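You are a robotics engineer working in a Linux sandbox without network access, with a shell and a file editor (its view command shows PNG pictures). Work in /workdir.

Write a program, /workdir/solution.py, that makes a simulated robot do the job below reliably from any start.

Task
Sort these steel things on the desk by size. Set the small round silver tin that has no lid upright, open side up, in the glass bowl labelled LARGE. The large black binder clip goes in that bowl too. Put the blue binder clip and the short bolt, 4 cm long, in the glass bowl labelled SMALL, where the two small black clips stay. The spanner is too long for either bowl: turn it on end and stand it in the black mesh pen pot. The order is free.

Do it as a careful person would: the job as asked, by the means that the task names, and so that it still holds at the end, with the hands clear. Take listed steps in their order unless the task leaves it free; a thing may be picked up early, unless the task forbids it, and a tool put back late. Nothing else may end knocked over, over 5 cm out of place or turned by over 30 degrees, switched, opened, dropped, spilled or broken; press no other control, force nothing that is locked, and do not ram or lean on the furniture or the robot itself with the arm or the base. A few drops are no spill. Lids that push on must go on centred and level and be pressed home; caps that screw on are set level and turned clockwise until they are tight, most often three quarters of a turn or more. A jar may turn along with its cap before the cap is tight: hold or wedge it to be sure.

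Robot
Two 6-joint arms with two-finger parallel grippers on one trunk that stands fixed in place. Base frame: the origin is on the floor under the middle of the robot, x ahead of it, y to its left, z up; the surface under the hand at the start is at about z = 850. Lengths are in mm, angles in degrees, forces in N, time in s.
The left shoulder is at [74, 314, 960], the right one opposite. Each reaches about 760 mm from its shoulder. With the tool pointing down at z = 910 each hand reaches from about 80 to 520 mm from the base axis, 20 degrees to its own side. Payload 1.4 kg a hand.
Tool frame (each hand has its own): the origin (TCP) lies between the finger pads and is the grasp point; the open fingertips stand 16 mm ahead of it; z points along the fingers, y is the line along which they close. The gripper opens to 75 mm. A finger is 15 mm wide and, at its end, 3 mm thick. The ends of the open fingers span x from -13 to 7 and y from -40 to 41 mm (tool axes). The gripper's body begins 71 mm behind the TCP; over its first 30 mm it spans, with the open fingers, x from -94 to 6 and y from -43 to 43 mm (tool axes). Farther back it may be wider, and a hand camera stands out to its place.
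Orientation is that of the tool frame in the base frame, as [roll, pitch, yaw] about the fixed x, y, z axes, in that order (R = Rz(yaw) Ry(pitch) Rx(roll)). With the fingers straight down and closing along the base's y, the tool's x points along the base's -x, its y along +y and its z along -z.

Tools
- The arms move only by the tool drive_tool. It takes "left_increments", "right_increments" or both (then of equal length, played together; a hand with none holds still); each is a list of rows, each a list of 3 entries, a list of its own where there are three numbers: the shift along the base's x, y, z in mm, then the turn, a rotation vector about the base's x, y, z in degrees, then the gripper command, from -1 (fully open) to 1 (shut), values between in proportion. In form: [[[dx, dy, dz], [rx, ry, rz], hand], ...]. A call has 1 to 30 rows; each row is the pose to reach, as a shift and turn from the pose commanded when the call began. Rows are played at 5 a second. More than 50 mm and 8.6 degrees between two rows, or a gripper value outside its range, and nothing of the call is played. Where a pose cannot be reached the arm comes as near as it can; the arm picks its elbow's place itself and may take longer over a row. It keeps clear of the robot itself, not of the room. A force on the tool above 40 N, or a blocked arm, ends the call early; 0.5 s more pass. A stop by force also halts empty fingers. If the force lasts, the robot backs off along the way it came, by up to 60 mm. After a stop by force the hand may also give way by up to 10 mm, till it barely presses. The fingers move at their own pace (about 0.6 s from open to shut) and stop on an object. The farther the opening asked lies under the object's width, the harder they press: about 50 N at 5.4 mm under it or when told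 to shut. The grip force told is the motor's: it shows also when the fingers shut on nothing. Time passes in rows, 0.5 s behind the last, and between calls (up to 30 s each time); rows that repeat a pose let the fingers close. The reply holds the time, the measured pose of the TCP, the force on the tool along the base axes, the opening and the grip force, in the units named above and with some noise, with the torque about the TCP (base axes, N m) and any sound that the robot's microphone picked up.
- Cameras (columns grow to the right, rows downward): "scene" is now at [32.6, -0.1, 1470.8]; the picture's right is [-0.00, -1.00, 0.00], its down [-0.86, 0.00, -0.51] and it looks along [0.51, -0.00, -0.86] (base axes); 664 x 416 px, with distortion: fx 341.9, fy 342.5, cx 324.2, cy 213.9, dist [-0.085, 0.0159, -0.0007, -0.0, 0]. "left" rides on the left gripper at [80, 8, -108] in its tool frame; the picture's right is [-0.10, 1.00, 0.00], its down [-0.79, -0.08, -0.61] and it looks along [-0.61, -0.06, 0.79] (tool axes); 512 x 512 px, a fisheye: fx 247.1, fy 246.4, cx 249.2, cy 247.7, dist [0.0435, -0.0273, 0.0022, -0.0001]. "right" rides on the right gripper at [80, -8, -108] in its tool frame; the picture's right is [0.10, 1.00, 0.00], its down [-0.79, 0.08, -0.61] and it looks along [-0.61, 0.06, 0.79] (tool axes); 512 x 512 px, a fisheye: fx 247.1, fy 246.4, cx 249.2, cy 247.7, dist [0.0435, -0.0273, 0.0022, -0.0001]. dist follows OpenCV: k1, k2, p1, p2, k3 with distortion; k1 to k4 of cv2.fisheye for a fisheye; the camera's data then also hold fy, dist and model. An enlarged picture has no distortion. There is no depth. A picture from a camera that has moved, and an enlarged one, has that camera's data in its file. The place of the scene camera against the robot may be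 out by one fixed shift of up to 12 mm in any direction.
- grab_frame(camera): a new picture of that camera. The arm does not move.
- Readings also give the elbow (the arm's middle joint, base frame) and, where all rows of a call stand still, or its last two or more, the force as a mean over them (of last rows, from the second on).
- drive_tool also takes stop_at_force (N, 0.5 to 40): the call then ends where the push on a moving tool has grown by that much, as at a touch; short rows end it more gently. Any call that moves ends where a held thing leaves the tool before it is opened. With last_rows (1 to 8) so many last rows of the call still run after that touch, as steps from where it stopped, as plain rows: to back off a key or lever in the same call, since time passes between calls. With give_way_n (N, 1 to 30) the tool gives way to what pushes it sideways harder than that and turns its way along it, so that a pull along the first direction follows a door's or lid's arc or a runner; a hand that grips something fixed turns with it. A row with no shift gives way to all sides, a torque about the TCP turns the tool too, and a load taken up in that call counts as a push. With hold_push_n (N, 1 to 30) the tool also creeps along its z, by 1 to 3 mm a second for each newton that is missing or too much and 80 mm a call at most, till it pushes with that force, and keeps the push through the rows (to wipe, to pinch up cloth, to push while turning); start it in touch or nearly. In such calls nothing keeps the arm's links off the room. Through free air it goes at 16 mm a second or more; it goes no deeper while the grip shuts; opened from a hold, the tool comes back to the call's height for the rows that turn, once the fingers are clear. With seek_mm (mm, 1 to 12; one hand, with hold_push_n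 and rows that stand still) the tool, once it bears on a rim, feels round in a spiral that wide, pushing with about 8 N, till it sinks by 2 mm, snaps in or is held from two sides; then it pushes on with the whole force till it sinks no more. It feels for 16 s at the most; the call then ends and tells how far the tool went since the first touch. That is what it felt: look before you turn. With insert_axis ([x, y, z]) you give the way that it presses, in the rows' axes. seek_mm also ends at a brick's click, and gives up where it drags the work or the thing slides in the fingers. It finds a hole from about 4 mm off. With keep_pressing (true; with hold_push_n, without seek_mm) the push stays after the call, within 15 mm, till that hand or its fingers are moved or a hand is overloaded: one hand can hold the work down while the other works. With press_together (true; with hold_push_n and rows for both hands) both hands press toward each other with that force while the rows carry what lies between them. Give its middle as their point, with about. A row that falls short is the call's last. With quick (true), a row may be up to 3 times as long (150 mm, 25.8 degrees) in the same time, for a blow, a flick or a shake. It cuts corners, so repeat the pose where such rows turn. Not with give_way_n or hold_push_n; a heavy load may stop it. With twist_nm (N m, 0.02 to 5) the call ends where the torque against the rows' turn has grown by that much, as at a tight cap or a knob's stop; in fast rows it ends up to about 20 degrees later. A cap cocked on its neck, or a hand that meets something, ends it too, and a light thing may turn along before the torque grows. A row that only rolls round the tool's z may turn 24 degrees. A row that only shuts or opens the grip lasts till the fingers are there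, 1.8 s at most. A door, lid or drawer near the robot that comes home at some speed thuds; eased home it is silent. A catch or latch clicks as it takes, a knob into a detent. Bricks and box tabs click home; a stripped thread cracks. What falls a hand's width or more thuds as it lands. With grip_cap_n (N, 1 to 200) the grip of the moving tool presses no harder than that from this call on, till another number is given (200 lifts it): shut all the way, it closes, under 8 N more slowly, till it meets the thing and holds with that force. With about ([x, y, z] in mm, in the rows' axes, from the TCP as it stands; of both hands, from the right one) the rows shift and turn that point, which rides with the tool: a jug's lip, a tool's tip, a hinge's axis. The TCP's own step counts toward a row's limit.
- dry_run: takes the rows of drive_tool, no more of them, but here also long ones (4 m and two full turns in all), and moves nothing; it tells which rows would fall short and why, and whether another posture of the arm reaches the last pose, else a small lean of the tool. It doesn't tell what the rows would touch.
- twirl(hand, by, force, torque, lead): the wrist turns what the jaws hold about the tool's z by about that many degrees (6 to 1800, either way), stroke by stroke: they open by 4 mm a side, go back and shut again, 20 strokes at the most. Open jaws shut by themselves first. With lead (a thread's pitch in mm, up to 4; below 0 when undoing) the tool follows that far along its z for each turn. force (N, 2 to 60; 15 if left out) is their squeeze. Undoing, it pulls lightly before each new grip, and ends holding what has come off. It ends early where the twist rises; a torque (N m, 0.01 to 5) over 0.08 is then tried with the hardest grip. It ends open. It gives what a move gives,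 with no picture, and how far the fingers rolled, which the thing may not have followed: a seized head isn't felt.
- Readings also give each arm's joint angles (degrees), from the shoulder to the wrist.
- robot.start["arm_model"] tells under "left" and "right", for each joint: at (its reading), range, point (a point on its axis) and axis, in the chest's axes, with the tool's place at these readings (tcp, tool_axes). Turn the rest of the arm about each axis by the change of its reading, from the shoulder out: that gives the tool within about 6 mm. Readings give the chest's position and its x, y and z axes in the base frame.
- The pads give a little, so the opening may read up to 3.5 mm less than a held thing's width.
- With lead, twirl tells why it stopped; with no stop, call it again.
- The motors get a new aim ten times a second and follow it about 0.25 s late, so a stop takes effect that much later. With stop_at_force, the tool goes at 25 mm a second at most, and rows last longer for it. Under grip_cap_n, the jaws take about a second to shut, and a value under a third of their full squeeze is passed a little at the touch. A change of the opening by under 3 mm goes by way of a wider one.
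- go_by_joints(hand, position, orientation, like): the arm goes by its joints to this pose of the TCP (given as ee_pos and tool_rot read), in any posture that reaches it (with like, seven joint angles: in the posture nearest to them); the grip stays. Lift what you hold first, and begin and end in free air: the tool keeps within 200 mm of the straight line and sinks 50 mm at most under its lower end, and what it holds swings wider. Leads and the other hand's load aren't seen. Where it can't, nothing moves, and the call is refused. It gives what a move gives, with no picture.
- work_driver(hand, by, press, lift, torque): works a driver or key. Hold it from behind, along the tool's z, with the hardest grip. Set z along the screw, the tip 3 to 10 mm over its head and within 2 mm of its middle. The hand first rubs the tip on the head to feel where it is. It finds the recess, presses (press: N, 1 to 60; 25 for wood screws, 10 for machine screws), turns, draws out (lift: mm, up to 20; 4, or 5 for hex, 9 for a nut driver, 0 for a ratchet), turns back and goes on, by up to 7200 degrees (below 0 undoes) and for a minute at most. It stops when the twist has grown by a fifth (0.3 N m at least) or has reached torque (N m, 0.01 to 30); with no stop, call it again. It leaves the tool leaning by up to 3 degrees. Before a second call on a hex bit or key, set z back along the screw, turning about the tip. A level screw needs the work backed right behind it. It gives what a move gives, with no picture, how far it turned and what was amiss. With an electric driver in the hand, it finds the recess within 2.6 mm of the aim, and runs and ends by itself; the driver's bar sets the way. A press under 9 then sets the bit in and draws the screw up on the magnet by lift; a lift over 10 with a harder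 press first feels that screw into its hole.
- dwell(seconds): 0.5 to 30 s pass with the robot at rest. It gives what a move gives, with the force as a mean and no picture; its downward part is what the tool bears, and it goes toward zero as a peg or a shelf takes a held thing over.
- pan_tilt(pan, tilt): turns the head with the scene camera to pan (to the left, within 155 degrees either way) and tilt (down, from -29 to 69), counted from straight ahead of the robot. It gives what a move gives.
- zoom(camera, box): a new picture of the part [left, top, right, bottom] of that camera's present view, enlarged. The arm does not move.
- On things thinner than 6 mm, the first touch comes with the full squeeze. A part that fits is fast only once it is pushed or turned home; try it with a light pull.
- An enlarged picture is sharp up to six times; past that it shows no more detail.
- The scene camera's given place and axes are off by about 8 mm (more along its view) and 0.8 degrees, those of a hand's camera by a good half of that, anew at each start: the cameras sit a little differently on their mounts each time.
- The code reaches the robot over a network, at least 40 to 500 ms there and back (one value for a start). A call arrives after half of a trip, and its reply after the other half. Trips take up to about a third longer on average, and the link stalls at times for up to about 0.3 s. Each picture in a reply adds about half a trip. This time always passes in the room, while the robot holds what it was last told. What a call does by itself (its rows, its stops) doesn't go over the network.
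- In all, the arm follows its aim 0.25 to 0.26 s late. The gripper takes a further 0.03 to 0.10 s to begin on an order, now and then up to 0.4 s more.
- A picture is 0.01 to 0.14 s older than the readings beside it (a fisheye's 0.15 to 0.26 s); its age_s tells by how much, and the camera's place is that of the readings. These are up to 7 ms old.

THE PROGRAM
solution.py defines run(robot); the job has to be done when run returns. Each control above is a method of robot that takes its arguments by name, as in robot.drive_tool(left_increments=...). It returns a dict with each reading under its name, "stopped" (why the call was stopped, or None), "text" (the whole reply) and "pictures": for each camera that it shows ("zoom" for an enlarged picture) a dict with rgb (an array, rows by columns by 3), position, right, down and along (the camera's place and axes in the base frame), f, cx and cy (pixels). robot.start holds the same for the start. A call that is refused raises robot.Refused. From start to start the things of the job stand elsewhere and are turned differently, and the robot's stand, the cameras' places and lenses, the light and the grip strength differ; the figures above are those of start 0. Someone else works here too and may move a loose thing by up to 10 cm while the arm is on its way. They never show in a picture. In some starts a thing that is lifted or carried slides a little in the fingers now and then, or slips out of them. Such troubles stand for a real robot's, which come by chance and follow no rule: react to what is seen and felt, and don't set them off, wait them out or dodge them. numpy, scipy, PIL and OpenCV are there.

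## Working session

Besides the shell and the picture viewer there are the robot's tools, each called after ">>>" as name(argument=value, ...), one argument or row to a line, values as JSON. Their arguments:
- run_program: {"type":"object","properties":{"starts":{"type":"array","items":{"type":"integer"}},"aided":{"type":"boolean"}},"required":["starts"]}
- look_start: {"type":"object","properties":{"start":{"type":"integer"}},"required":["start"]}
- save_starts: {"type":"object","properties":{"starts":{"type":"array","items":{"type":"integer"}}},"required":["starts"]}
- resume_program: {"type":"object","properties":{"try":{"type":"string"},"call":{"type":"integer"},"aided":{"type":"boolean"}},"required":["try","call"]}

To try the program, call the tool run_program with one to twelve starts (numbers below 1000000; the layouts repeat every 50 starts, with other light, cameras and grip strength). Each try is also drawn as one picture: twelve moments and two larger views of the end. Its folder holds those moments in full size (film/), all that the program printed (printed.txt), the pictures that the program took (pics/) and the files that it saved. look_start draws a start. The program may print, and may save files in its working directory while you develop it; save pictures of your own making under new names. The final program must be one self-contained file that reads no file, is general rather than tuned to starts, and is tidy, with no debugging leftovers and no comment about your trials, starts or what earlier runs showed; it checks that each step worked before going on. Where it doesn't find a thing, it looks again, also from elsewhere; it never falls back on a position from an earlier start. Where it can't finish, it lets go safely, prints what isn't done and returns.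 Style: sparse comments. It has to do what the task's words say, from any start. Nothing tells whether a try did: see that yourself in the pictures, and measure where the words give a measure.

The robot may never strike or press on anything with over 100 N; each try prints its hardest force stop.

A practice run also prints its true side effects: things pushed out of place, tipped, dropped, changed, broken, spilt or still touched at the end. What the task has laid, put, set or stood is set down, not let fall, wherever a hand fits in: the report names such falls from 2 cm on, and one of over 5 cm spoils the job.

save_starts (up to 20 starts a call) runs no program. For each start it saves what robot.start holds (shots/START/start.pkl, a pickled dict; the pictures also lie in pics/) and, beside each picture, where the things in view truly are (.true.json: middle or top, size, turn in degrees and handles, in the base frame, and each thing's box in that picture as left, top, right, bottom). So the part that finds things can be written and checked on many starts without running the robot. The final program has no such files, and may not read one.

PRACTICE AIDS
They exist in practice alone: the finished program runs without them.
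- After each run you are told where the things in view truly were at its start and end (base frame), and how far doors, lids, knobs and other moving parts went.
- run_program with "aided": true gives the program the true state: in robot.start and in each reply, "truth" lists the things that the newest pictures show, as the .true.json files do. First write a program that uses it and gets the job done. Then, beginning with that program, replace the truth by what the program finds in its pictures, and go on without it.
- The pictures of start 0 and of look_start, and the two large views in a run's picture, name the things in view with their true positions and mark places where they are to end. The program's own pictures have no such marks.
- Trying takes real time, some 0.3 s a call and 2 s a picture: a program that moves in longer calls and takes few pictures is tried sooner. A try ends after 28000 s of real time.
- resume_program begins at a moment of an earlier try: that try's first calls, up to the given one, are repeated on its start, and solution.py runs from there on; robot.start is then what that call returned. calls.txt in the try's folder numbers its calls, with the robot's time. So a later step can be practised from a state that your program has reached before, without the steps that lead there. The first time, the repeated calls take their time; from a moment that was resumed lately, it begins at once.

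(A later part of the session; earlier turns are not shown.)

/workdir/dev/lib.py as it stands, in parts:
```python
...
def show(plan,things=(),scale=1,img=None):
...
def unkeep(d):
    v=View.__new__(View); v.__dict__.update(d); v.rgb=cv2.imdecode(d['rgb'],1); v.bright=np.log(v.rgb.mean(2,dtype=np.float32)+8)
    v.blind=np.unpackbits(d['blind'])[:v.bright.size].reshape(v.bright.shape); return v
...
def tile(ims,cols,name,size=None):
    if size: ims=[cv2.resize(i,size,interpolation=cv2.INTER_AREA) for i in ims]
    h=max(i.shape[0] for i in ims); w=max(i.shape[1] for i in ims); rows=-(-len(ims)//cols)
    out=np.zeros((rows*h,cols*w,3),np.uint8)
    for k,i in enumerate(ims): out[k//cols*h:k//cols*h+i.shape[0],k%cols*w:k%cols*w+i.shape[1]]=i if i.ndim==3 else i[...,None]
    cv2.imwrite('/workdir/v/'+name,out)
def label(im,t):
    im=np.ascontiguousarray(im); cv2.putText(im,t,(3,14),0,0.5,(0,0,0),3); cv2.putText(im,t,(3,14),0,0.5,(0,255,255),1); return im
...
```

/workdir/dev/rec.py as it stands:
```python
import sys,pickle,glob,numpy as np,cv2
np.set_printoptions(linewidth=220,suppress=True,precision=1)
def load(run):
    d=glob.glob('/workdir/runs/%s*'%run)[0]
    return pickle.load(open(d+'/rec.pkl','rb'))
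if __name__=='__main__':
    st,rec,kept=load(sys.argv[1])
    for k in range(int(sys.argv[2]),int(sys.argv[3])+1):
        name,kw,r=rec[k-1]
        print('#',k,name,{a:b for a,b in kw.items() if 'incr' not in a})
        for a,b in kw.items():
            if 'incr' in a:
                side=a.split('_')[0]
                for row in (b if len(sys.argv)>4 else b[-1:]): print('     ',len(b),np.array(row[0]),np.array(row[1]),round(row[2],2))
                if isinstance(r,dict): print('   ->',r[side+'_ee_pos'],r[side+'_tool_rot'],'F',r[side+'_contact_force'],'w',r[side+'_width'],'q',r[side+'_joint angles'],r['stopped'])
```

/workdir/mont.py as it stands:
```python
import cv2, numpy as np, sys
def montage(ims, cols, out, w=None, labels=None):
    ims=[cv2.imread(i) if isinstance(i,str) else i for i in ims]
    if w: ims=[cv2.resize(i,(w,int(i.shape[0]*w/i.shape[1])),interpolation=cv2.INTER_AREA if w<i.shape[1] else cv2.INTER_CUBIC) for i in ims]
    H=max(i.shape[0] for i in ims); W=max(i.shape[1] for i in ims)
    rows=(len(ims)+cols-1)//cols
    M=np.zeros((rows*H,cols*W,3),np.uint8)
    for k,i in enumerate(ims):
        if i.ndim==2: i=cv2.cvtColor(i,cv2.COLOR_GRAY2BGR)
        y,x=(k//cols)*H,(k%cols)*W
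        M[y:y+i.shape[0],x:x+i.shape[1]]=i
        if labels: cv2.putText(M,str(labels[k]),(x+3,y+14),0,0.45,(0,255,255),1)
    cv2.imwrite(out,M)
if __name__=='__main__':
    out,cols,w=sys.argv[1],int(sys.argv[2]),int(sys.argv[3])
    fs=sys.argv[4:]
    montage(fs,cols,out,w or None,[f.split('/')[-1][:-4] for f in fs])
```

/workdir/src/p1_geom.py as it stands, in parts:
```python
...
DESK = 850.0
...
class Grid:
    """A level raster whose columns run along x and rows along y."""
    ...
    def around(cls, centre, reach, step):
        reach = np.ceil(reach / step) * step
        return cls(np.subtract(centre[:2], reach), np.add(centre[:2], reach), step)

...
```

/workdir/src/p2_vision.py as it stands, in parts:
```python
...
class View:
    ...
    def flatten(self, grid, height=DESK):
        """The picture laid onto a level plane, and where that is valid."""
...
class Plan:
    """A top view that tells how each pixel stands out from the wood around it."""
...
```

>>> run_program(
  starts=[150,159,160,167,168,169,170,171,173,174],
)

```text
start 150: the program ran to its end; ended at 562 s after 373 calls; force stops 0; side effects: none; picture: runs/020_start150/film.png
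truly, at the start (base frame, mm): silver disc tin middle [476.0, 340.0, 859.0], turned -1.0 degrees; LARGE bowl top [548.0, 189.0, 856.0], turned -7.0 degrees; large binder clip middle [389.0, 251.0, 857.0], turned 139.0 degrees; glass bowl middle [548.0, 189.0, 878.0], turned -7.0 degrees; blue binder clip middle [440.0, -184.0, 854.0], turned 117.0 degrees; glass bowl middle [541.0, -74.0, 878.0], turned -109.0 degrees; small bolt middle [370.0, -88.0, 856.0], turned -162.0 degrees; spanner middle [371.0, 133.0, 854.0], turned 92.0 degrees; pen pot middle [503.0, 60.0, 899.0], turned 6.0 degrees; blue binder clip lever middle [425.0, -191.0, 855.0], turned to -0.0 degrees (shut 0.0, open 160.0); blue binder clip lever middle [425.0, -191.0, 852.0], turned to -0.0 degrees (shut 0.0, open 160.0); blue binder clip jaw middle [440.0, -184.0, 856.0], turned to -0.0 degrees (shut 0.0, open 38.0); small binder clip jaw middle [555.0, -94.0, 867.0], turned to -0.0 degrees (shut 0.0, open 38.0); foam screen wiper middle [680.0, -420.0, 865.0]; usb stick middle [650.0, -500.0, 854.0], turned -65.0 degrees; large binder clip jaw middle [389.0, 250.0, 860.0], turned to -0.0 degrees (shut 0.0, open 38.0)
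truly, at the end (base frame, mm): silver disc tin middle [558.0, 183.0, 865.0], turned -116.0 degrees; LARGE bowl top [548.0, 189.0, 856.0], turned -7.0 degrees; large binder clip middle [533.0, 199.0, 867.0], turned -126.0 degrees; glass bowl middle [548.0, 189.0, 878.0], turned -7.0 degrees; blue binder clip middle [560.0, -54.0, 861.0], turned 120.0 degrees; glass bowl middle [540.0, -68.0, 878.0], turned -109.0 degrees; small bolt middle [526.0, -55.0, 862.0], turned -139.0 degrees; spanner middle [490.0, 48.0, 927.0], turned 35.0 degrees; pen pot middle [503.0, 60.0, 899.0], turned 6.0 degrees; pick-up magnet middle [640.0, 470.0, 872.0], turned -90.0 degrees; usb stick middle [650.0, -500.0, 854.0], turned -65.0 degrees; kitchen scale tare button middle [664.0, 545.0, 869.0], slid to -0.0 (shut 0.0, open 2.0); large binder clip jaw middle [532.0, 200.0, 871.0], turned to -0.0 degrees (shut 0.0, open 38.0); foam screen wiper middle [680.0, -420.0, 865.0]; large binder clip lever middle [549.0, 187.0, 888.0], turned to -0.0 degrees (shut 0.0, open 160.0)
truly, parts that move: blue binder clip lever turns from 0 (shut) to 160 (open) degrees: -0 at the start, -0 to -0 on the way, -0 at the end; blue binder clip lever turns from 0 (shut) to 160 (open) degrees: -0 at the start, -0 to -0 on the way, -0 at the end; blue binder clip jaw turns from 0 (shut) to 38 (open) degrees: -0 at the start, -0 to -0 on the way, -0 at the end; small binder clip jaw turns from 0 (shut) to 38 (open) degrees: -0 at the start, -0 to -0 on the way, -0 at the end; large binder clip jaw turns from 0 (shut) to 38 (open) degrees: -0 at the start, -0 to -0 on the way, -0 at the end; large binder clip lever turns from 0 (shut) to 160 (open) degrees: -0 at the start, -0 to -0 on the way, -0 at the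 end; large binder clip lever turns from 0 (shut) to 160 (open) degrees: -0 at the start, -0 to -0 on the way, -0 at the end; large binder clip lever turns from 0 (shut) to 160 (open) degrees: -0 at the start, -0 to -0 on the way, -0 at the end

start 159: the program ran to its end; ended at 543 s after 369 calls; force stops 0; side effects: none; picture: runs/020_start159/film.png
truly, at the start (base frame, mm): silver disc tin middle [411.0, 240.0, 859.0], turned -85.0 degrees; LARGE bowl top [550.0, 155.0, 856.0], turned 141.0 degrees; large binder clip middle [375.0, 22.0, 857.0], turned -114.0 degrees; glass bowl middle [550.0, 155.0, 878.0], turned 141.0 degrees; blue binder clip middle [415.0, -333.0, 854.0], turned -115.0 degrees; glass bowl middle [535.0, -181.0, 878.0], turned 80.0 degrees; small bolt middle [434.0, -174.0, 856.0], turned -140.0 degrees; spanner middle [438.0, -14.0, 854.0], turned -95.0 degrees; pen pot middle [566.0, -49.0, 899.0], turned -179.0 degrees; blue binder clip jaw middle [415.0, -334.0, 856.0], turned to -0.0 degrees (shut 0.0, open 38.0); large binder clip jaw middle [376.0, 22.0, 860.0], turned to -0.0 degrees (shut 0.0, open 38.0); large binder clip lever middle [401.0, 10.0, 857.0], turned to -0.0 degrees (shut 0.0, open 160.0); large binder clip lever middle [401.0, 10.0, 852.0], turned to -0.0 degrees (shut 0.0, open 160.0); pick-up magnet middle [640.0, 370.0, 872.0], turned -90.0 degrees; foam screen wiper middle [680.0, -520.0, 865.0]; kitchen scale tare button middle [664.0, 445.0, 869.0], slid to -0.0 (shut 0.0, open 2.0)
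truly, at the end (base frame, mm): silver disc tin middle [554.0, 166.0, 865.0], turned 14.0 degrees; LARGE bowl top [550.0, 154.0, 856.0], turned 141.0 degrees; glass bowl middle [550.0, 154.0, 878.0], turned 141.0 degrees; blue binder clip middle [559.0, -188.0, 863.0], turned -110.0 degrees; glass bowl middle [536.0, -181.0, 878.0], turned 82.0 degrees; small bolt middle [527.0, -200.0, 862.0], turned 156.0 degrees; spanner middle [538.0, -50.0, 938.0], turned -4.0 degrees; pen pot middle [566.0, -49.0, 899.0], turned -179.0 degrees; usb stick middle [650.0, -600.0, 854.0], turned -65.0 degrees; pick-up magnet middle [640.0, 370.0, 872.0], turned -90.0 degrees; kitchen scale tare button middle [664.0, 445.0, 869.0], slid to -0.0 (shut 0.0, open 2.0); foam screen wiper middle [680.0, -520.0, 865.0]; small binder clip jaw middle [518.0, -164.0, 867.0], turned to -0.0 degrees (shut 0.0, open 38.0); small binder clip lever middle [522.0, -169.0, 860.0], turned to -0.0 degrees (shut 0.0, open 160.0); small binder clip jaw middle [537.0, -176.0, 862.0], turned to -0.0 degrees (shut 0.0, open 38.0); small binder clip lever middle [533.0, -171.0, 867.0], turned to -0.0 degrees (shut 0.0, open 160.0)
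truly, parts that move: blue binder clip jaw turns from 0 (shut) to 38 (open) degrees: -0 at the start, -0 to -0 on the way, -0 at the end; large binder clip jaw turns from 0 (shut) to 38 (open) degrees: -0 at the start, -0 to -0 on the way, -0 at the end; large binder clip lever turns from 0 (shut) to 160 (open) degrees: -0 at the start, -0 to -0 on the way, -0 at the end; large binder clip lever turns from 0 (shut) to 160 (open) degrees: -0 at the start, -0 to -0 on the way, -0 at the end; kitchen scale tare button slides from 0 (shut) to 2 (open) mm: -0 at the start, -0 to -0 on the way, -0 at the end; cell tester spring contact slides from 0 (shut) to 1 (open) mm: -0 at the start, -0 to -0 on the way, -0 at the end; blue binder clip lever turns from 0 (shut) to 160 (open) degrees: -0 at the start, -0 to -0 on the way, -0 at the end; blue binder clip lever turns from 0 (shut) to 160 (open) degrees: -0 at the start, -0 to -0 on the way, -0 at the end

start 160: the program ran to its end; ended at 550 s after 373 calls; force stops 0; side effects: none; picture: runs/020_start160/film.png
truly, at the start (base frame, mm): silver disc tin middle [471.0, 260.0, 859.0], turned 175.0 degrees; large binder clip middle [422.0, 36.0, 857.0], turned -165.0 degrees; glass bowl middle [621.0, 245.0, 878.0], turned 175.0 degrees; blue binder clip middle [445.0, -384.0, 854.0], turned -141.0 degrees; glass bowl middle [580.0, -247.0, 878.0], turned 97.0 degrees; small bolt middle [441.0, -292.0, 856.0], turned 106.0 degrees; spanner middle [460.0, -135.0, 854.0], turned 89.0 degrees; pen pot middle [539.0, 65.0, 899.0], turned 88.0 degrees; blue binder clip jaw middle [445.0, -385.0, 856.0], turned to -0.0 degrees (shut 0.0, open 38.0); small binder clip jaw middle [580.0, -242.0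, 862.0], turned to -0.0 degrees (shut 0.0, open 38.0); large binder clip jaw middle [422.0, 35.0, 860.0], turned to -0.0 degrees (shut 0.0, open 38.0); large binder clip lever middle [429.0, 9.0, 857.0], turned to -0.0 degrees (shut 0.0, open 160.0); large binder clip lever middle [429.0, 9.0, 852.0], turned to -0.0 degrees (shut 0.0, open 160.0); pick-up magnet middle [690.0, 370.0, 872.0], turned -90.0 degrees; foam screen wiper middle [730.0, -520.0, 865.0]; usb stick middle [700.0, -600.0, 854.0], turned -65.0 degrees
truly, at the end (base frame, mm): silver disc tin middle [633.0, 244.0, 865.0], turned -96.0 degrees; LARGE bowl top [621.0, 245.0, 856.0], turned 175.0 degrees; large binder clip middle [605.0, 234.0, 867.0], turned -65.0 degrees; glass bowl middle [621.0, 245.0, 878.0], turned 175.0 degrees; glass bowl middle [583.0, -248.0, 878.0], turned 97.0 degrees; small bolt middle [580.0, -259.0, 861.0], turned 151.0 degrees; spanner middle [556.0, 91.0, 939.0], turned -118.0 degrees; pen pot middle [539.0, 65.0, 899.0], turned 89.0 degrees; small binder clip jaw middle [583.0, -243.0, 862.0], turned to -0.0 degrees (shut 0.0, open 38.0); blue binder clip jaw middle [597.0, -249.0, 864.0], turned to -0.0 degrees (shut 0.0, open 38.0); large binder clip jaw middle [604.0, 234.0, 871.0], turned to -0.0 degrees (shut 0.0, open 38.0)
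truly, parts that move: blue binder clip jaw turns from 0 (shut) to 38 (open) degrees: -0 at the start, -0 to -0 on the way, -0 at the end; small binder clip jaw turns from 0 (shut) to 38 (open) degrees: -0 at the start, -0 to -0 on the way, -0 at the end; large binder clip jaw turns from 0 (shut) to 38 (open) degrees: -0 at the start, -0 to -0 on the way, -0 at the end; large binder clip lever turns from 0 (shut) to 160 (open) degrees: -0 at the start, -0 to -0 on the way, -0 at the end; large binder clip lever turns from 0 (shut) to 160 (open) degrees: -0 at the start, -0 to -0 on the way, -0 at the end; blue binder clip lever turns from 0 (shut) to 160 (open) degrees: -0 at the start, -0 to -0 on the way, -0 at the end; blue binder clip lever turns from 0 (shut) to 160 (open) degrees: -0 at the start, -0 to -0 on the way, -0 at the end; small binder clip lever turns from 0 (shut) to 160 (open) degrees: -0 at the start, -0 to -0 on the way, -0 at the end

start 167: the program ran to its end; ended at 511 s after 385 calls; force stops 0; side effects: none; picture: runs/020_start167/film.png
truly, at the start (base frame, mm): silver disc tin middle [438.0, 386.0, 859.0], turned -82.0 degrees; LARGE bowl top [573.0, 293.0, 856.0], turned 39.0 degrees; large binder clip middle [414.0, 274.0, 857.0], turned 178.0 degrees; glass bowl middle [573.0, 293.0, 878.0], turned 39.0 degrees; blue binder clip middle [449.0, -302.0, 854.0], turned -177.0 degrees; glass bowl middle [606.0, -268.0, 878.0], turned 116.0 degrees; small bolt middle [591.0, -166.0, 856.0], turned -165.0 degrees; spanner middle [501.0, -43.0, 854.0], turned 92.0 degrees; pen pot middle [606.0, -21.0, 899.0], turned 63.0 degrees; blue binder clip jaw middle [449.0, -302.0, 856.0], turned to -0.0 degrees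 (shut 0.0, open 38.0); blue binder clip lever middle [450.0, -319.0, 855.0], turned to -0.0 degrees (shut 0.0, open 160.0); blue binder clip lever middle [450.0, -319.0, 852.0], turned to -0.0 degrees (shut 0.0, open 160.0); large binder clip jaw middle [414.0, 273.0, 860.0], turned to -0.0 degrees (shut 0.0, open 38.0); large binder clip lever middle [413.0, 246.0, 857.0], turned to -0.0 degrees (shut 0.0, open 160.0); large binder clip lever middle [413.0, 246.0, 852.0], turned to -0.0 degrees (shut 0.0, open 160.0); usb stick middle [700.0, -550.0, 854.0], turned -65.0 degrees
truly, at the end (base frame, mm): silver disc tin middle [584.0, 287.0, 865.0], turned -116.0 degrees; LARGE bowl top [573.0, 293.0, 856.0], turned 39.0 degrees; large binder clip middle [566.0, 311.0, 867.0], turned -153.0 degrees; glass bowl middle [573.0, 293.0, 878.0], turned 39.0 degrees; glass bowl middle [606.0, -269.0, 878.0], turned 117.0 degrees; small bolt middle [604.0, -289.0, 862.0], turned 178.0 degrees; spanner middle [622.0, 7.0, 939.0], turned -113.0 degrees; pen pot middle [606.0, -21.0, 899.0], turned 63.0 degrees; large binder clip jaw middle [565.0, 313.0, 871.0], turned to -0.0 degrees (shut 0.0, open 38.0); large binder clip lever middle [575.0, 293.0, 888.0], turned to -0.0 degrees (shut 0.0, open 160.0); large binder clip lever middle [576.0, 290.0, 884.0], turned to 0.0 degrees (shut 0.0, open 160.0)
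truly, parts that move: blue binder clip jaw turns from 0 (shut) to 38 (open) degrees: -0 at the start, -0 to -0 on the way, -0 at the end; blue binder clip lever turns from 0 (shut) to 160 (open) degrees: -0 at the start, -0 to -0 on the way, -0 at the end; blue binder clip lever turns from 0 (shut) to 160 (open) degrees: -0 at the start, -0 to -0 on the way, -0 at the end; large binder clip jaw turns from 0 (shut) to 38 (open) degrees: -0 at the start, -0 to -0 on the way, -0 at the end; large binder clip lever turns from 0 (shut) to 160 (open) degrees: -0 at the start, -0 to -0 on the way, -0 at the end; large binder clip lever turns from 0 (shut) to 160 (open) degrees: -0 at the start, -0 to -0 on the way, -0 at the end; small binder clip lever turns from 0 (shut) to 160 (open) degrees: -0 at the start, -0 to -0 on the way, -0 at the end; kitchen scale tare button slides from 0 (shut) to 2 (open) mm: -0 at the start, -0 to -0 on the way, -0 at the end
Looking again: the tin is not where it was.

start 168: the program ran to its end; ended at 620 s after 374 calls; force stops 0; side effects: large binder clip was let fall 3 cm into its place; picture: runs/020_start168/film.png
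truly, at the start (base frame, mm): silver disc tin middle [587.0, 377.0, 859.0], turned 124.0 degrees; LARGE bowl top [619.0, 156.0, 856.0], turned -17.0 degrees; large binder clip middle [547.0, 251.0, 857.0], turned 151.0 degrees; glass bowl middle [619.0, 156.0, 878.0], turned -17.0 degrees; glass bowl middle [584.0, -174.0, 878.0], turned 110.0 degrees; small bolt middle [556.0, -275.0, 856.0], turned -34.0 degrees; spanner middle [487.0, 43.0, 854.0], turned 71.0 degrees; pen pot middle [623.0, -3.0, 899.0], turned -1.0 degrees; blue binder clip lever middle [483.0, -348.0, 855.0], turned to -0.0 degrees (shut 0.0, open 160.0); blue binder clip jaw middle [499.0, -351.0, 856.0], turned to -0.0 degrees (shut 0.0, open 38.0); small binder clip jaw middle [583.0, -169.0, 862.0], turned to -0.0 degrees (shut 0.0, open 38.0); large binder clip jaw middle [547.0, 250.0, 860.0], turned to -0.0 degrees (shut 0.0, open 38.0); large binder clip lever middle [533.0, 226.0, 857.0], turned to -0.0 degrees (shut 0.0, open 160.0); large binder clip lever middle [534.0, 227.0, 852.0], turned to -0.0 degrees (shut 0.0, open 160.0); foam screen wiper middle [780.0, -470.0, 865.0]; usb stick middle [750.0, -550.0, 854.0], turned -65.0 degrees
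truly, at the end (base frame, mm): silver disc tin middle [630.0, 151.0, 865.0], turned 122.0 degrees; LARGE bowl top [619.0, 156.0, 856.0], turned -18.0 degrees; large binder clip middle [602.0, 163.0, 865.0], turned -125.0 degrees; glass bowl middle [619.0, 156.0, 878.0], turned -18.0 degrees; blue binder clip middle [606.0, -180.0, 860.0], turned 93.0 degrees; glass bowl middle [586.0, -177.0, 878.0], turned 106.0 degrees; small bolt middle [587.0, -197.0, 861.0], turned 4.0 degrees; spanner middle [632.0, -19.0, 927.0], turned -75.0 degrees; pen pot middle [623.0, -3.0, 899.0], turned -1.0 degrees
truly, parts that move: blue binder clip lever turns from 0 (shut) to 160 (open) degrees: -0 at the start, -0 to -0 on the way, -0 at the end; blue binder clip jaw turns from 0 (shut) to 38 (open) degrees: -0 at the start, -0 to -0 on the way, -0 at the end; small binder clip jaw turns from 0 (shut) to 38 (open) degrees: -0 at the start, -0 to -0 on the way, -0 at the end; large binder clip jaw turns from 0 (shut) to 38 (open) degrees: -0 at the start, -0 to -0 on the way, -0 at the end; large binder clip lever turns from 0 (shut) to 160 (open) degrees: -0 at the start, -0 to -0 on the way, -0 at the end; large binder clip lever turns from 0 (shut) to 160 (open) degrees: -0 at the start, -0 to -0 on the way, 0 at the end; blue binder clip lever turns from 0 (shut) to 160 (open) degrees: -0 at the start, -0 to -0 on the way, -0 at the end; blue binder clip lever turns from 0 (shut) to 160 (open) degrees: -0 at the start, -0 to -0 on the way, -0 at the end

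start 169: the program ran to its end; ended at 522 s after 368 calls; force stops 0; side effects: none; picture: runs/020_start169/film.png
truly, at the start (base frame, mm): silver disc tin middle [329.0, 209.0, 859.0], turned -77.0 degrees; LARGE bowl top [543.0, 225.0, 856.0], turned 59.0 degrees; large binder clip middle [403.0, 237.0, 857.0], turned -75.0 degrees; glass bowl middle [543.0, 225.0, 878.0], turned 59.0 degrees; glass bowl middle [514.0, -254.0, 878.0], turned 96.0 degrees; small bolt middle [439.0, -131.0, 856.0], turned 148.0 degrees; spanner middle [340.0, -72.0, 854.0], turned 115.0 degrees; pen pot middle [494.0, -33.0, 899.0], turned 147.0 degrees; large binder clip jaw middle [404.0, 237.0, 860.0], turned to -0.0 degrees (shut 0.0, open 38.0); large binder clip lever middle [430.0, 244.0, 857.0], turned to -0.0 degrees (shut 0.0, open 160.0); large binder clip lever middle [430.0, 244.0, 852.0], turned to -0.0 degrees (shut 0.0, open 160.0); small binder clip jaw middle [514.0, -249.0, 862.0], turned to -0.0 degrees (shut 0.0, open 38.0); pick-up magnet middle [590.0, 370.0, 872.0], turned -90.0 degrees; foam screen wiper middle [630.0, -520.0, 865.0]; usb stick middle [600.0, -600.0, 854.0], turned -65.0 degrees; kitchen scale middle [700.0, 500.0, 859.0], turned -90.0 degrees
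truly, at the end (base frame, mm): silver disc tin middle [545.0, 213.0, 865.0], turned 151.0 degrees; LARGE bowl top [543.0, 225.0, 856.0], turned 59.0 degrees; large binder clip middle [542.0, 243.0, 867.0], turned 173.0 degrees; glass bowl middle [543.0, 225.0, 878.0], turned 59.0 degrees; glass bowl middle [514.0, -254.0, 878.0], turned 96.0 degrees; small bolt middle [511.0, -274.0, 861.0], turned 167.0 degrees; spanner middle [554.0, 38.0, 939.0], turned -117.0 degrees; pen pot middle [537.0, 11.0, 899.0], turned 145.0 degrees; usb stick middle [600.0, -600.0, 854.0], turned -65.0 degrees; pick-up magnet middle [590.0, 370.0, 872.0], turned -90.0 degrees; kitchen scale tare button middle [614.0, 445.0, 869.0], slid to -0.0 (shut 0.0, open 2.0); foam screen wiper middle [630.0, -520.0, 865.0]; small binder clip jaw middle [514.0, -249.0, 862.0], turned to -0.0 degrees (shut 0.0, open 38.0); large binder clip jaw middle [542.0, 245.0, 871.0], turned to -0.0 degrees (shut 0.0, open 38.0); blue binder clip jaw middle [535.0, -252.0, 864.0], turned to -0.0 degrees (shut 0.0, open 38.0); large binder clip lever middle [540.0, 223.0, 888.0], turned to -0.0 degrees (shut 0.0, open 160.0)
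truly, parts that move: large binder clip jaw turns from 0 (shut) to 38 (open) degrees: -0 at the start, -0 to -0 on the way, -0 at the end; large binder clip lever turns from 0 (shut) to 160 (open) degrees: -0 at the start, -0 to -0 on the way, -0 at the end; large binder clip lever turns from 0 (shut) to 160 (open) degrees: -0 at the start, -0 to -0 on the way, -0 at the end; small binder clip jaw turns from 0 (shut) to 38 (open) degrees: -0 at the start, -0 to -0 on the way, -0 at the end; cell tester spring contact slides from 0 (shut) to 1 (open) mm: -0 at the start, -0 to -0 on the way, -0 at the end; blue binder clip jaw turns from 0 (shut) to 38 (open) degrees: -0 at the start, -0 to -0 on the way, -0 at the end; kitchen scale tare button slides from 0 (shut) to 2 (open) mm: -0 at the start, -0 to -0 on the way, -0 at the end; blue binder clip lever turns from 0 (shut) to 160 (open) degrees: -0 at the start, -0 to -0 on the way, -0 at the end

start 170: the program ran to its end; ended at 550 s after 387 calls; force stops 0; side effects: none; picture: runs/020_start170/film.png
truly, at the start (base frame, mm): silver disc tin middle [585.0, 296.0, 859.0], turned 144.0 degrees; LARGE bowl top [514.0, 193.0, 856.0], turned -99.0 degrees; large binder clip middle [450.0, 47.0, 857.0], turned 160.0 degrees; glass bowl middle [514.0, 193.0, 878.0], turned -99.0 degrees; blue binder clip middle [584.0, -296.0, 854.0], turned -158.0 degrees; glass bowl middle [536.0, -117.0, 878.0], turned -107.0 degrees; small bolt middle [520.0, -237.0, 856.0], turned 165.0 degrees; spanner middle [381.0, 114.0, 854.0], turned 85.0 degrees; pen pot middle [537.0, 14.0, 899.0], turned 105.0 degrees; small binder clip jaw middle [551.0, -136.0, 867.0], turned to -0.0 degrees (shut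 0.0, open 38.0); large binder clip jaw middle [449.0, 46.0, 860.0], turned to -0.0 degrees (shut 0.0, open 38.0); large binder clip lever middle [440.0, 20.0, 857.0], turned to -0.0 degrees (shut 0.0, open 160.0); large binder clip lever middle [440.0, 20.0, 852.0], turned to -0.0 degrees (shut 0.0, open 160.0); kitchen scale tare button middle [664.0, 495.0, 869.0], slid to -0.0 (shut 0.0, open 2.0); foam screen wiper middle [680.0, -470.0, 865.0]; usb stick middle [650.0, -550.0, 854.0], turned -65.0 degrees
truly, at the end (base frame, mm): silver disc tin middle [518.0, 182.0, 865.0], turned 24.0 degrees; LARGE bowl top [514.0, 193.0, 856.0], turned -99.0 degrees; glass bowl middle [514.0, 193.0, 878.0], turned -99.0 degrees; blue binder clip middle [552.0, -98.0, 860.0], turned 134.0 degrees; glass bowl middle [538.0, -113.0, 878.0], turned -97.0 degrees; small bolt middle [523.0, -100.0, 860.0], turned -130.0 degrees; spanner middle [534.0, -17.0, 937.0], turned 63.0 degrees; pen pot middle [537.0, 14.0, 899.0], turned 105.0 degrees; pick-up magnet middle [640.0, 420.0, 872.0], turned -90.0 degrees; large binder clip jaw middle [517.0, 214.0, 871.0], turned to -0.0 degrees (shut 0.0, open 38.0); usb stick middle [650.0, -550.0, 854.0], turned -65.0 degrees; kitchen scale tare button middle [664.0, 495.0, 869.0], slid to -0.0 (shut 0.0, open 2.0); foam screen wiper middle [680.0, -470.0, 865.0]
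truly, parts that move: small binder clip jaw turns from 0 (shut) to 38 (open) degrees: -0 at the start, -0 to -0 on the way, -0 at the end; large binder clip jaw turns from 0 (shut) to 38 (open) degrees: -0 at the start, -0 to -0 on the way, -0 at the end; large binder clip lever turns from 0 (shut) to 160 (open) degrees: -0 at the start, -0 to -0 on the way, -0 at the end; large binder clip lever turns from 0 (shut) to 160 (open) degrees: -0 at the start, -0 to -0 on the way, -0 at the end; kitchen scale tare button slides from 0 (shut) to 2 (open) mm: -0 at the start, -0 to -0 on the way, -0 at the end; blue binder clip lever turns from 0 (shut) to 160 (open) degrees: -0 at the start, -0 to -0 on the way, -0 at the end; blue binder clip lever turns from 0 (shut) to 160 (open) degrees: -0 at the start, -0 to -0 on the way, -0 at the end; blue binder clip jaw turns from 0 (shut) to 38 (open) degrees: -0 at the start, -0 to -0 on the way, -0 at the end
Looking again: the rim of a bowl is not where it was.

start 171: the program ran to its end; ended at 575 s after 395 calls; force stops 0; side effects: none; picture: runs/020_start171/film.png
truly, at the start (base frame, mm): silver disc tin middle [488.0, 225.0, 859.0], turned 43.0 degrees; LARGE bowl top [608.0, 172.0, 856.0], turned 92.0 degrees; large binder clip middle [518.0, 152.0, 857.0], turned 116.0 degrees; glass bowl middle [608.0, 172.0, 878.0], turned 92.0 degrees; blue binder clip middle [479.0, -317.0, 854.0], turned -109.0 degrees; glass bowl middle [595.0, -160.0, 878.0], turned -83.0 degrees; small bolt middle [416.0, -194.0, 856.0], turned 48.0 degrees; spanner middle [417.0, -1.0, 854.0], turned -92.0 degrees; pen pot middle [607.0, 1.0, 899.0], turned -17.0 degrees; blue binder clip jaw middle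 [480.0, -317.0, 856.0], turned to -0.0 degrees (shut 0.0, open 38.0); blue binder clip lever middle [496.0, -323.0, 855.0], turned to -0.0 degrees (shut 0.0, open 160.0); large binder clip lever middle [492.0, 139.0, 857.0], turned to -0.0 degrees (shut 0.0, open 160.0); large binder clip lever middle [493.0, 139.0, 852.0], turned to -0.0 degrees (shut 0.0, open 160.0); large binder clip jaw middle [517.0, 151.0, 860.0], turned to -0.0 degrees (shut 0.0, open 38.0); small binder clip jaw middle [616.0, -171.0, 867.0], turned to -0.0 degrees (shut 0.0, open 38.0); pick-up magnet middle [690.0, 370.0, 872.0], turned -90.0 degrees
truly, at the end (base frame, mm): silver disc tin middle [620.0, 174.0, 865.0], turned -12.0 degrees; LARGE bowl top [608.0, 172.0, 856.0], turned 91.0 degrees; large binder clip middle [613.0, 150.0, 878.0], turned 0.0 degrees; glass bowl middle [608.0, 172.0, 878.0], turned 91.0 degrees; blue binder clip middle [594.0, -148.0, 862.0], turned -4.0 degrees; glass bowl middle [595.0, -160.0, 878.0], turned -83.0 degrees; spanner middle [614.0, -16.0, 927.0], turned -67.0 degrees; pen pot middle [607.0, 1.0, 899.0], turned -17.0 degrees
truly, parts that move: blue binder clip jaw turns from 0 (shut) to 38 (open) degrees: -0 at the start, -0 to -0 on the way, -0 at the end; blue binder clip lever turns from 0 (shut) to 160 (open) degrees: -0 at the start, -0 to -0 on the way, -0 at the end; large binder clip lever turns from 0 (shut) to 160 (open) degrees: -0 at the start, -0 to -0 on the way, -0 at the end; large binder clip lever turns from 0 (shut) to 160 (open) degrees: -0 at the start, -0 to -0 on the way, -0 at the end; large binder clip jaw turns from 0 (shut) to 38 (open) degrees: -0 at the start, -0 to -0 on the way, -0 at the end; small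 binder clip jaw turns from 0 (shut) to 38 (open) degrees: -0 at the start, -0 to -0 on the way, -0 at the end; blue binder clip lever turns from 0 (shut) to 160 (open) degrees: -0 at the start, -0 to -0 on the way, -0 at the end; blue binder clip lever turns from 0 (shut) to 160 (open) degrees: -0 at the start, -0 to -0 on the way, -0 at the end

start 173: the program ran to its end; ended at 514 s after 360 calls; force stops 0; side effects: none; picture: runs/020_start173/film.png
truly, at the start (base frame, mm): silver disc tin middle [457.0, 389.0, 859.0], turned -26.0 degrees; LARGE bowl top [510.0, 263.0, 856.0], turned -79.0 degrees; large binder clip middle [401.0, 228.0, 857.0], turned 38.0 degrees; glass bowl middle [510.0, 263.0, 878.0], turned -79.0 degrees; blue binder clip middle [451.0, -31.0, 854.0], turned -140.0 degrees; glass bowl middle [564.0, -184.0, 878.0], turned -96.0 degrees; small bolt middle [385.0, -153.0, 856.0], turned 6.0 degrees; spanner middle [411.0, 107.0, 854.0], turned -137.0 degrees; pen pot middle [585.0, -37.0, 899.0], turned -90.0 degrees; small binder clip middle [562.0, -189.0, 860.0], turned -116.0 degrees; small binder clip jaw middle [582.0, -200.0, 867.0], turned to -0.0 degrees (shut 0.0, open 38.0); blue binder clip lever middle [462.0, -44.0, 855.0], turned to -0.0 degrees (shut 0.0, open 160.0); blue binder clip lever middle [462.0, -44.0, 852.0], turned to -0.0 degrees (shut 0.0, open 160.0); blue binder clip jaw middle [451.0, -32.0, 856.0], turned to -0.0 degrees (shut 0.0, open 38.0); foam screen wiper middle [680.0, -420.0, 865.0]; large binder clip lever middle [383.0, 250.0, 857.0], turned to -0.0 degrees (shut 0.0, open 160.0)
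truly, at the end (base frame, mm): silver disc tin middle [512.0, 251.0, 865.0], turned 154.0 degrees; LARGE bowl top [510.0, 263.0, 856.0], turned -79.0 degrees; large binder clip middle [509.0, 281.0, 867.0], turned -168.0 degrees; glass bowl middle [510.0, 263.0, 878.0], turned -79.0 degrees; blue binder clip middle [578.0, -166.0, 860.0], turned 122.0 degrees; glass bowl middle [564.0, -183.0, 878.0], turned -96.0 degrees; spanner middle [593.0, -53.0, 927.0], turned -67.0 degrees; pen pot middle [585.0, -37.0, 899.0], turned -90.0 degrees; large binder clip jaw middle [509.0, 283.0, 871.0], turned to -0.0 degrees (shut 0.0, open 38.0); large binder clip lever middle [513.0, 262.0, 888.0], turned to -0.0 degrees (shut 0.0, open 160.0); large binder clip lever middle [514.0, 258.0, 884.0], turned to 0.0 degrees (shut 0.0, open 160.0); pick-up magnet middle [640.0, 470.0, 872.0], turned -90.0 degrees; usb stick middle [650.0, -500.0, 854.0], turned -65.0 degrees; kitchen scale tare button middle [664.0, 545.0, 869.0], slid to -0.0 (shut 0.0, open 2.0); foam screen wiper middle [680.0, -420.0, 865.0]; small binder clip lever middle [564.0, -196.0, 867.0], turned to -0.0 degrees (shut 0.0, open 160.0)
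truly, parts that move: small binder clip jaw turns from 0 (shut) to 38 (open) degrees: -0 at the start, -0 to -0 on the way, -0 at the end; blue binder clip lever turns from 0 (shut) to 160 (open) degrees: -0 at the start, -0 to -0 on the way, -0 at the end; blue binder clip lever turns from 0 (shut) to 160 (open) degrees: -0 at the start, -0 to -0 on the way, -0 at the end; blue binder clip jaw turns from 0 (shut) to 38 (open) degrees: -0 at the start, -0 to -0 on the way, -0 at the end; large binder clip lever turns from 0 (shut) to 160 (open) degrees: -0 at the start, -0 to -0 on the way, -0 at the end; large binder clip lever turns from 0 (shut) to 160 (open) degrees: -0 at the start, -0 to -0 on the way, -0 at the end; large binder clip lever turns from 0 (shut) to 160 (open) degrees: -0 at the start, -0 to -0 on the way, -0 at the end; large binder clip jaw turns from 0 (shut) to 38 (open) degrees: -0 at the start, -0 to -0 on the way, -0 at the end

start 174: the program ran to its end; ended at 533 s after 368 calls; force stops 0; side effects: none; picture: runs/020_start174/film.png
truly, at the start (base frame, mm): silver disc tin middle [555.0, 229.0, 859.0], turned -19.0 degrees; LARGE bowl top [609.0, 106.0, 856.0], turned 93.0 degrees; large binder clip middle [495.0, 94.0, 857.0], turned 75.0 degrees; glass bowl middle [609.0, 106.0, 878.0], turned 93.0 degrees; blue binder clip middle [485.0, -285.0, 854.0], turned -124.0 degrees; glass bowl middle [606.0, -227.0, 878.0], turned 93.0 degrees; small bolt middle [502.0, -224.0, 856.0], turned -38.0 degrees; spanner middle [495.0, -44.0, 854.0], turned -110.0 degrees; pen pot middle [621.0, -80.0, 899.0], turned -88.0 degrees; blue binder clip jaw middle [485.0, -285.0, 856.0], turned to -0.0 degrees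 (shut 0.0, open 38.0); blue binder clip lever middle [499.0, -295.0, 855.0], turned to -0.0 degrees (shut 0.0, open 160.0); blue binder clip lever middle [499.0, -295.0, 852.0], turned to -0.0 degrees (shut 0.0, open 160.0); large binder clip lever middle [468.0, 101.0, 857.0], turned to -0.0 degrees (shut 0.0, open 160.0); large binder clip lever middle [468.0, 101.0, 852.0], turned to -0.0 degrees (shut 0.0, open 160.0); large binder clip jaw middle [494.0, 94.0, 860.0], turned to -0.0 degrees (shut 0.0, open 38.0); pick-up magnet middle [740.0, 320.0, 872.0], turned -90.0 degrees
truly, at the end (base frame, mm): silver disc tin middle [620.0, 100.0, 865.0], turned -87.0 degrees; LARGE bowl top [609.0, 106.0, 856.0], turned 93.0 degrees; large binder clip middle [633.0, 118.0, 879.0], turned 116.0 degrees; glass bowl middle [609.0, 106.0, 878.0], turned 93.0 degrees; blue binder clip middle [626.0, -238.0, 862.0], turned -113.0 degrees; glass bowl middle [614.0, -226.0, 878.0], turned 96.0 degrees; small bolt middle [634.0, -220.0, 862.0], turned -71.0 degrees; spanner middle [631.0, -66.0, 926.0], turned -121.0 degrees; pen pot middle [621.0, -80.0, 899.0], turned -88.0 degrees
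truly, parts that move: blue binder clip jaw turns from 0 (shut) to 38 (open) degrees: -0 at the start, -0 to -0 on the way, -0 at the end; blue binder clip lever turns from 0 (shut) to 160 (open) degrees: -0 at the start, -0 to -0 on the way, -0 at the end; blue binder clip lever turns from 0 (shut) to 160 (open) degrees: -0 at the start, -0 to -0 on the way, 0 at the end; large binder clip lever turns from 0 (shut) to 160 (open) degrees: -0 at the start, -0 to -0 on the way, -0 at the end; large binder clip lever turns from 0 (shut) to 160 (open) degrees: -0 at the start, -0 to -0 on the way, 0 at the end; large binder clip jaw turns from 0 (shut) to 38 (open) degrees: -0 at the start, -0 to -0 on the way, -0 at the end; small binder clip lever turns from 0 (shut) to 160 (open) degrees: -0 at the start, -0 to -0 on the way, -0 at the end; small binder clip jaw turns from 0 (shut) to 38 (open) degrees: -0 at the start, -0 to -0 on the way, -0 at the end
```

```bash
cd /workdir; cat dev/kv.py; for s in 150 159 160 167 168 169 170 171 173 174; do echo "== $s"; grep -e ' sign ' runs/020_start$s/dev.txt | awk '{printf "%s=%.2f ", $3, $NF} END {print ""}'; grep -e ' set ' -e '!!' runs/020_start$s/dev.txt | cut -c1-150; done
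```

```text
from lib import *
from rec import load
ims=[]
tag0=sys.argv[1]
for run in sys.argv[3:]:
    run,*ns=run.split(':')
    st,rec,kept=load(run)
    for tag,n,d,th in kept:
        if tag==tag0 and (not ns or str(n) in ns):
            v=unkeep(d)
            if tag=='inspect':
                g=Grid.around(th[0]['at'],62,0.4); im=show(Plan(g,*v.flatten(g,DESK+11),v.eye))
            elif tag=='hover':
                t=unthing(th[0]); g=Grid.around(t.at,max(t.reach+15,45),max(t.reach+15,45)/150); im=show(Plan(g,*v.flatten(g),v.eye),[t])
            else: im=v.rgb[...,::-1].copy(); im=cv2.resize(im,None,fx=480/im.shape[1],fy=480/im.shape[1],interpolation=cv2.INTER_AREA)
            ims.append(label(im,'%s #%d'%(run.replace('_start','_'),n)))
tile(ims,int(sys.argv[2]),'a.png')
== 150
tin=0.70 large=1223.50 blue=867.75 bolt=807.25 spanner=215.00 
#110    set c10 ypr(-30 24 0) o46 gap9 [ 3.1 25.  25.   9.1 -5.2] -3.2 [ 0.4 -1.  -3.2] [-0.1  0.1  0.1] 39.1
#173    set c34 ypr(-20 12 0) o38 gap4 [ 14.7   2.5   3.9 -24.    9.9] -0.2 [-0.2  0.6 -0.2] [ 0.2  0.3 -0.2] 31.6
#234    set c24 ypr(40 32 0) o25 gap9 [13.7  9.7  1.5 15.6 15.6] -0.6 [-0.  -0.4 -0.6] [ 0.2  0.1 -0.2] 18.3
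#294    set c19 ypr(60 22 10) o13 gap6 [  3.    8.    8.  -18.4  18.4] 0.3 [-0.8 -0.7  0.3] [-0.2  0.5  0. ] 5.6
#366    set c0 ypr(-60 93 0) o45 gap25 1.5 [ 1.2 -0.5  1.5] [-0.4 -1.1  0.1] 11.8
== 159
tin=0.66 large=1414.75 blue=465.75 bolt=364.00 spanner=485.00 
#106    set c11 ypr(55 24 0) o46 gap8 [ 3.1 25.  25.   5.2  9.1] -1.3 [-1.4  0.4 -1.3] [ 0.3  1.  -0. ] 39.5
#167    set c33 ypr(60 -0 -10) o38 gap6 [ 16.    3.5   1.5  -9.9 -24. ] -6.5 [ 0.5 -0.5 -6.5] [-0.1 -0.   0.1] 31.5
#226    set c10 ypr(-20 32 0) o25 gap9 [ 3.2  8.   8.  20.3 -8.4] 0.3 [0.  0.3 0.3] [ 0.   0.1 -0. ] 18.7
#283    set c22 ypr(-20 12 -10) o13 gap9 [  6.4   6.5   6.5  -8.4 -20.3] -1.7 [-1.3  0.2 -1.7] [-0.   0.1 -0. ] 5.7
#364    set c7 ypr(80 -64 -11) o45 gap23 -8.0 [-0.3 -1.1 -8. ] [-0.8  0.  -0.5] 11.7
== 160
tin=0.58 large=1290.50 blue=435.50 bolt=293.00 spanner=1143.00 
#116    set c21 ypr(-0 32 0) o46 gap6 [ 3.1 25.  25.  10.5  0. ] -1.6 [-0.7  0.2 -1.6] [ 0.2  0.4 -0.1] 39.3
#177    set c71 ypr(-0 22 -10) o38 gap4 [ 17.4  -4.5   2.  -20.3  -8.4] -2.5 [ 0.1 -0.9 -2.5] [-0.  -0.3 -0.2] 31.5
#236    set c10 ypr(-20 32 0) o25 gap9 [ 3.2 10.1 10.1 20.3 -8.4] -1.2 [-0.7  0.5 -1.2] [ 0.   0.1 -0. ] 18.7
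#298    set c17 ypr(-40 32 -10) o13 gap9 [  2.5   6.7   6.7   0.  -22. ] 1.3 [0.2 0.5 1.3] [-0.1 -0.1  0.1] 5.9
#366    set c0 ypr(60 93 0) o45 gap25 -0.7 [-0.1  0.7 -0.7] [ 0.4 -0.5  0.1] 11.8
== 167
tin=0.64 large=1587.75 blue=478.00 bolt=437.25 spanner=1759.00 
#68 !! Looking again: the tin is not where it was.
#123    set c10 ypr(-0 24 0) o46 gap9 [ 3.1 25.  25.  10.5  0. ] -0.1 [-1.  -0.6 -0.1] [-0.   0.5 -0. ] 39.4
#179    set c57 ypr(-60 -0 10) o38 gap6 [16.  -2.5  2.  -9.9 24. ] -1.6 [ 0.9 -2.3 -1.6] [-0.3 -0.2 -0.2] 31.4
#240    set c18 ypr(-0 42 0) o25 gap8 [ 9.4  9.8  9.8 22.   0. ] 1.0 [-0.8  1.4  1. ] [0.1 0.1 0. ] 18.6
#306    set c24 ypr(-0 22 -10) o13 gap4 [  5.1   9.6  10.1   0.  -26. ] 0.2 [0.2 1.8 0.2] [ 0.4 -0.1  0.3] 5.8
#378    set c0 ypr(60 85 -0) o45 gap25 -0.6 [ 0.6  0.9 -0.6] [ 0.3 -1.1  0.2] 12.2
== 168
tin=0.63 large=1256.00 blue=506.50 bolt=776.00 spanner=1909.00 
#117    set c41 ypr(-10 32 0) o46 gap5 [ 3.1 25.  25.  10.5  0. ] -0.6 [-0.9  0.7 -0.6] [-0.1  0.3 -0.1] 38.9
#180    set c78 ypr(-20 32 0) o38 gap4 [ 26.1   1.5   6.  -24.    9.9] 0.9 [-0.1  0.2  0.9] [ 0.2  0.3 -0.2] 31.4
#245    set c22 ypr(-0 32 -10) o25 gap8 [ 5.5  8.   2.  20.3 -8.4] 1.0 [2.  1.3 1. ] [ 0.2 -0.7 -0.1] 18.6
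#301    set c32 ypr(-0 22 -10) o13 gap4 [  3.6   5.9   5.9   0.  -26. ] -3.3 [-0.8  1.5 -3.3] [0.5 0.7 0.2] 5.6
#367    set c0 ypr(-50 79 2) o45 gap19 -0.2 [ 0.2 -0.7 -0.2] [-0.4 -0.7 -0.1] 14.2
== 169
tin=0.69 large=1169.00 blue=459.75 bolt=352.25 spanner=1539.00 
#113    set c10 ypr(-85 24 -0) o46 gap8 [  3.1  25.   25.    0.  -10.5] -1.8 [ 1.3  0.9 -1.8] [ 0.  -0.2 -0.2] 39.0
#171    set c30 ypr(-100 -0 0) o38 gap6 [16.4  6.5  3.   0.  26. ] -1.9 [-0.4  0.1 -1.9] [-0.1 -0.   0. ] 31.5
#232    set c22 ypr(-0 32 0) o25 gap10 [13.7  8.1  1.5 22.   0. ] -2.9 [-0.4 -0.1 -2.9] [-0.1  0.3  0. ] 18.5
#292    set c15 ypr(-20 22 -20) o13 gap9 [  3.    7.9   7.9   0.  -22. ] 0.1 [-0.5  0.7  0.1] [ 0.1 -0.1 -0.3] 5.9
#361    set c0 ypr(60 93 -0) o45 gap25 -0.1 [ 0.8  0.1 -0.1] [ 0.3 -0.9  0.2] 11.8
== 170
tin=0.64 large=1417.50 blue=1266.50 bolt=373.50 spanner=657.00 
#109    set c8 ypr(-60 24 -0) o46 gap9 [ 3.1 25.  25.   5.2 -9.1] -1.4 [-0.5 -0.7 -1.4] [-0.  -0.1 -0. ] 39.5
#170    set c36 ypr(-80 -0 10) o38 gap8 [16.5  1.5  3.   0.  26. ] -3.2 [-1.5 -0.5 -3.2] [-0.3  0.3 -0. ] 31.5
#217 !! Looking again: the rim of a bowl is not where it was.
#250    set c22 ypr(40 42 0) o25 gap10 [15.5 11.5  5.8 18.4 18.4] 2.2 [4.3 1.3 2.2] [ 0.5 -1.3 -0. ] 18.2
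#310    set c32 ypr(60 32 20) o13 gap6 [  6.    6.2   6.2 -18.4  18.4] -1.6 [ 0.5 -0.  -1.6] [-0.  -0.5  0. ] 5.7
#380    set c0 ypr(-50 93 1) o45 gap25 -3.7 [ 0.1 -0.7 -3.7] [-0.3 -0.8 -0. ] 11.8
== 171
tin=0.60 large=1508.00 blue=444.50 bolt=931.50 spanner=2222.00 
#109    set c21 ypr(0 32 0) o46 gap6 [ 3.1 25.  25.  10.5  0. ] 0.0 [-0.6 -0.8  0. ] [-0.   0.2  0.1] 39.1
#175    set c73 ypr(-100 32 20) o38 gap4 [ 16.9  -4.5   2.    0.  -26. ] -0.5 [ 1.   0.3 -0.5] [-0.1 -0.1  0.2] 31.4
#240    set c16 ypr(80 42 0) o25 gap8 [ 7.8  8.   8.   0.  22. ] -3.6 [-0.5 -0.5 -3.6] [-0.2  0.4  0.1] 18.2
#314    set c46 ypr(-20 42 -20) o13 gap7 [ 13.5   4.5   4.5   0.  -26. ] -0.9 [ 0.1 -1.2 -0.9] [-0.4 -0.1 -0.2] 5.5
#388    set c0 ypr(-60 87 0) o45 gap20 -0.7 [ 0.4 -0.3 -0.7] [-0.1 -0.6  0.2] 14.1
== 173
tin=0.61 large=1053.25 blue=595.50 bolt=652.00 spanner=2563.00 
#108    set c8 ypr(-90 24 -0) o46 gap9 [  3.1  25.   25.    0.  -10.5] -1.4 [ 0.2  0.1 -1.4] [-0.   0.   0.2] 39.2
#168    set c29 ypr(80 32 0) o38 gap6 [16.4  3.   3.   0.  26. ] -3.0 [-1.2 -0.6 -3. ] [-0.1  0.3 -0.1] 31.4
#225    set c24 ypr(40 42 0) o25 gap10 [15.5 11.4  2.7 18.4 18.4] -0.5 [-0.1  0.4 -0.5] [-0.1  0.1  0.1] 18.5
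#282    set c26 ypr(40 22 10) o13 gap6 [ 2.6  6.4  6.4 -9.9 24. ] -2.5 [ 0.1 -1.4 -2.5] [-0.3  0.3 -0. ] 5.6
#353    set c0 ypr(-60 87 0) o45 gap20 -0.0 [ 0.4 -0.9 -0. ] [-0.3 -0.6  0.1] 14.3
== 174
tin=0.65 large=1170.50 blue=466.75 bolt=921.25 spanner=2397.00 
#105    set c49 ypr(-25 32 0) o46 gap6 [ 3.1 25.  25.   9.1 -5.2] -0.1 [-1.2  1.3 -0.1] [0.2 0.2 0.2] 39.5
#162    set c82 ypr(20 42 0) o38 gap11 [ 16.2 -12.    1.5  24.    9.9] -4.6 [-1.4  0.2 -4.6] [0.2 0.7 0.2] 31.4
#222    set c19 ypr(-40 42 0) o25 gap10 [ 14.7   9.9   9.3  15.6 -15.6] -2.9 [-2.3 -0.2 -2.9] [-0.1  0.7 -0. ] 18.6
#288    set c36 ypr(-60 22 20) o13 gap6 [ 1.9  5.   5.  24.   9.9] 1.4 [ 1.9 -0.1  1.4] [ 0.1 -0.5  0.1] 5.5
#361    set c12 ypr(50 95 -2) o45 gap12 4.5 [1.3 0.1 4.5] [ 0.2 -1.  -0. ] 12.0
```

```bash
cd /workdir; cat > dev/ends.py <<'E'
"""ends RUN...: the last look into each bowl, and the last look at the pot"""
from lib import *
from rec import load
ims=[]
for run in sys.argv[1:]:
    st,rec,kept=load(run); last={}
    for tag,n,d,th in kept:
        if tag=='inspect': last[th[0]['at'][1]<0]=(tag,n,d,th)
        if tag=='pot': last[2]=(tag,n,d,th)
    for k in sorted(last):
        tag,n,d,th=last[k]; v=unkeep(d)
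        if tag=='inspect': g=Grid.around(th[0]['at'],58,0.5); im=show(Plan(g,*v.flatten(g,DESK+11),v.eye))
        else: im=v.rgb[...,::-1].copy(); h,w=im.shape[:2]; im=im[:,(w-h)//2:(w+h)//2]
        ims.append(label(cv2.resize(im,(232,232),interpolation=cv2.INTER_AREA),'%s #%d'%(run.replace('_start','_'),n)))
    del st,rec,kept
tile(ims,6,'a.png')
E
python3 dev/ends.py $(for s in 150 159 160 167 168 169 170 171 173 174; do echo 020_start$s; done)
```

```text
(no output)
```

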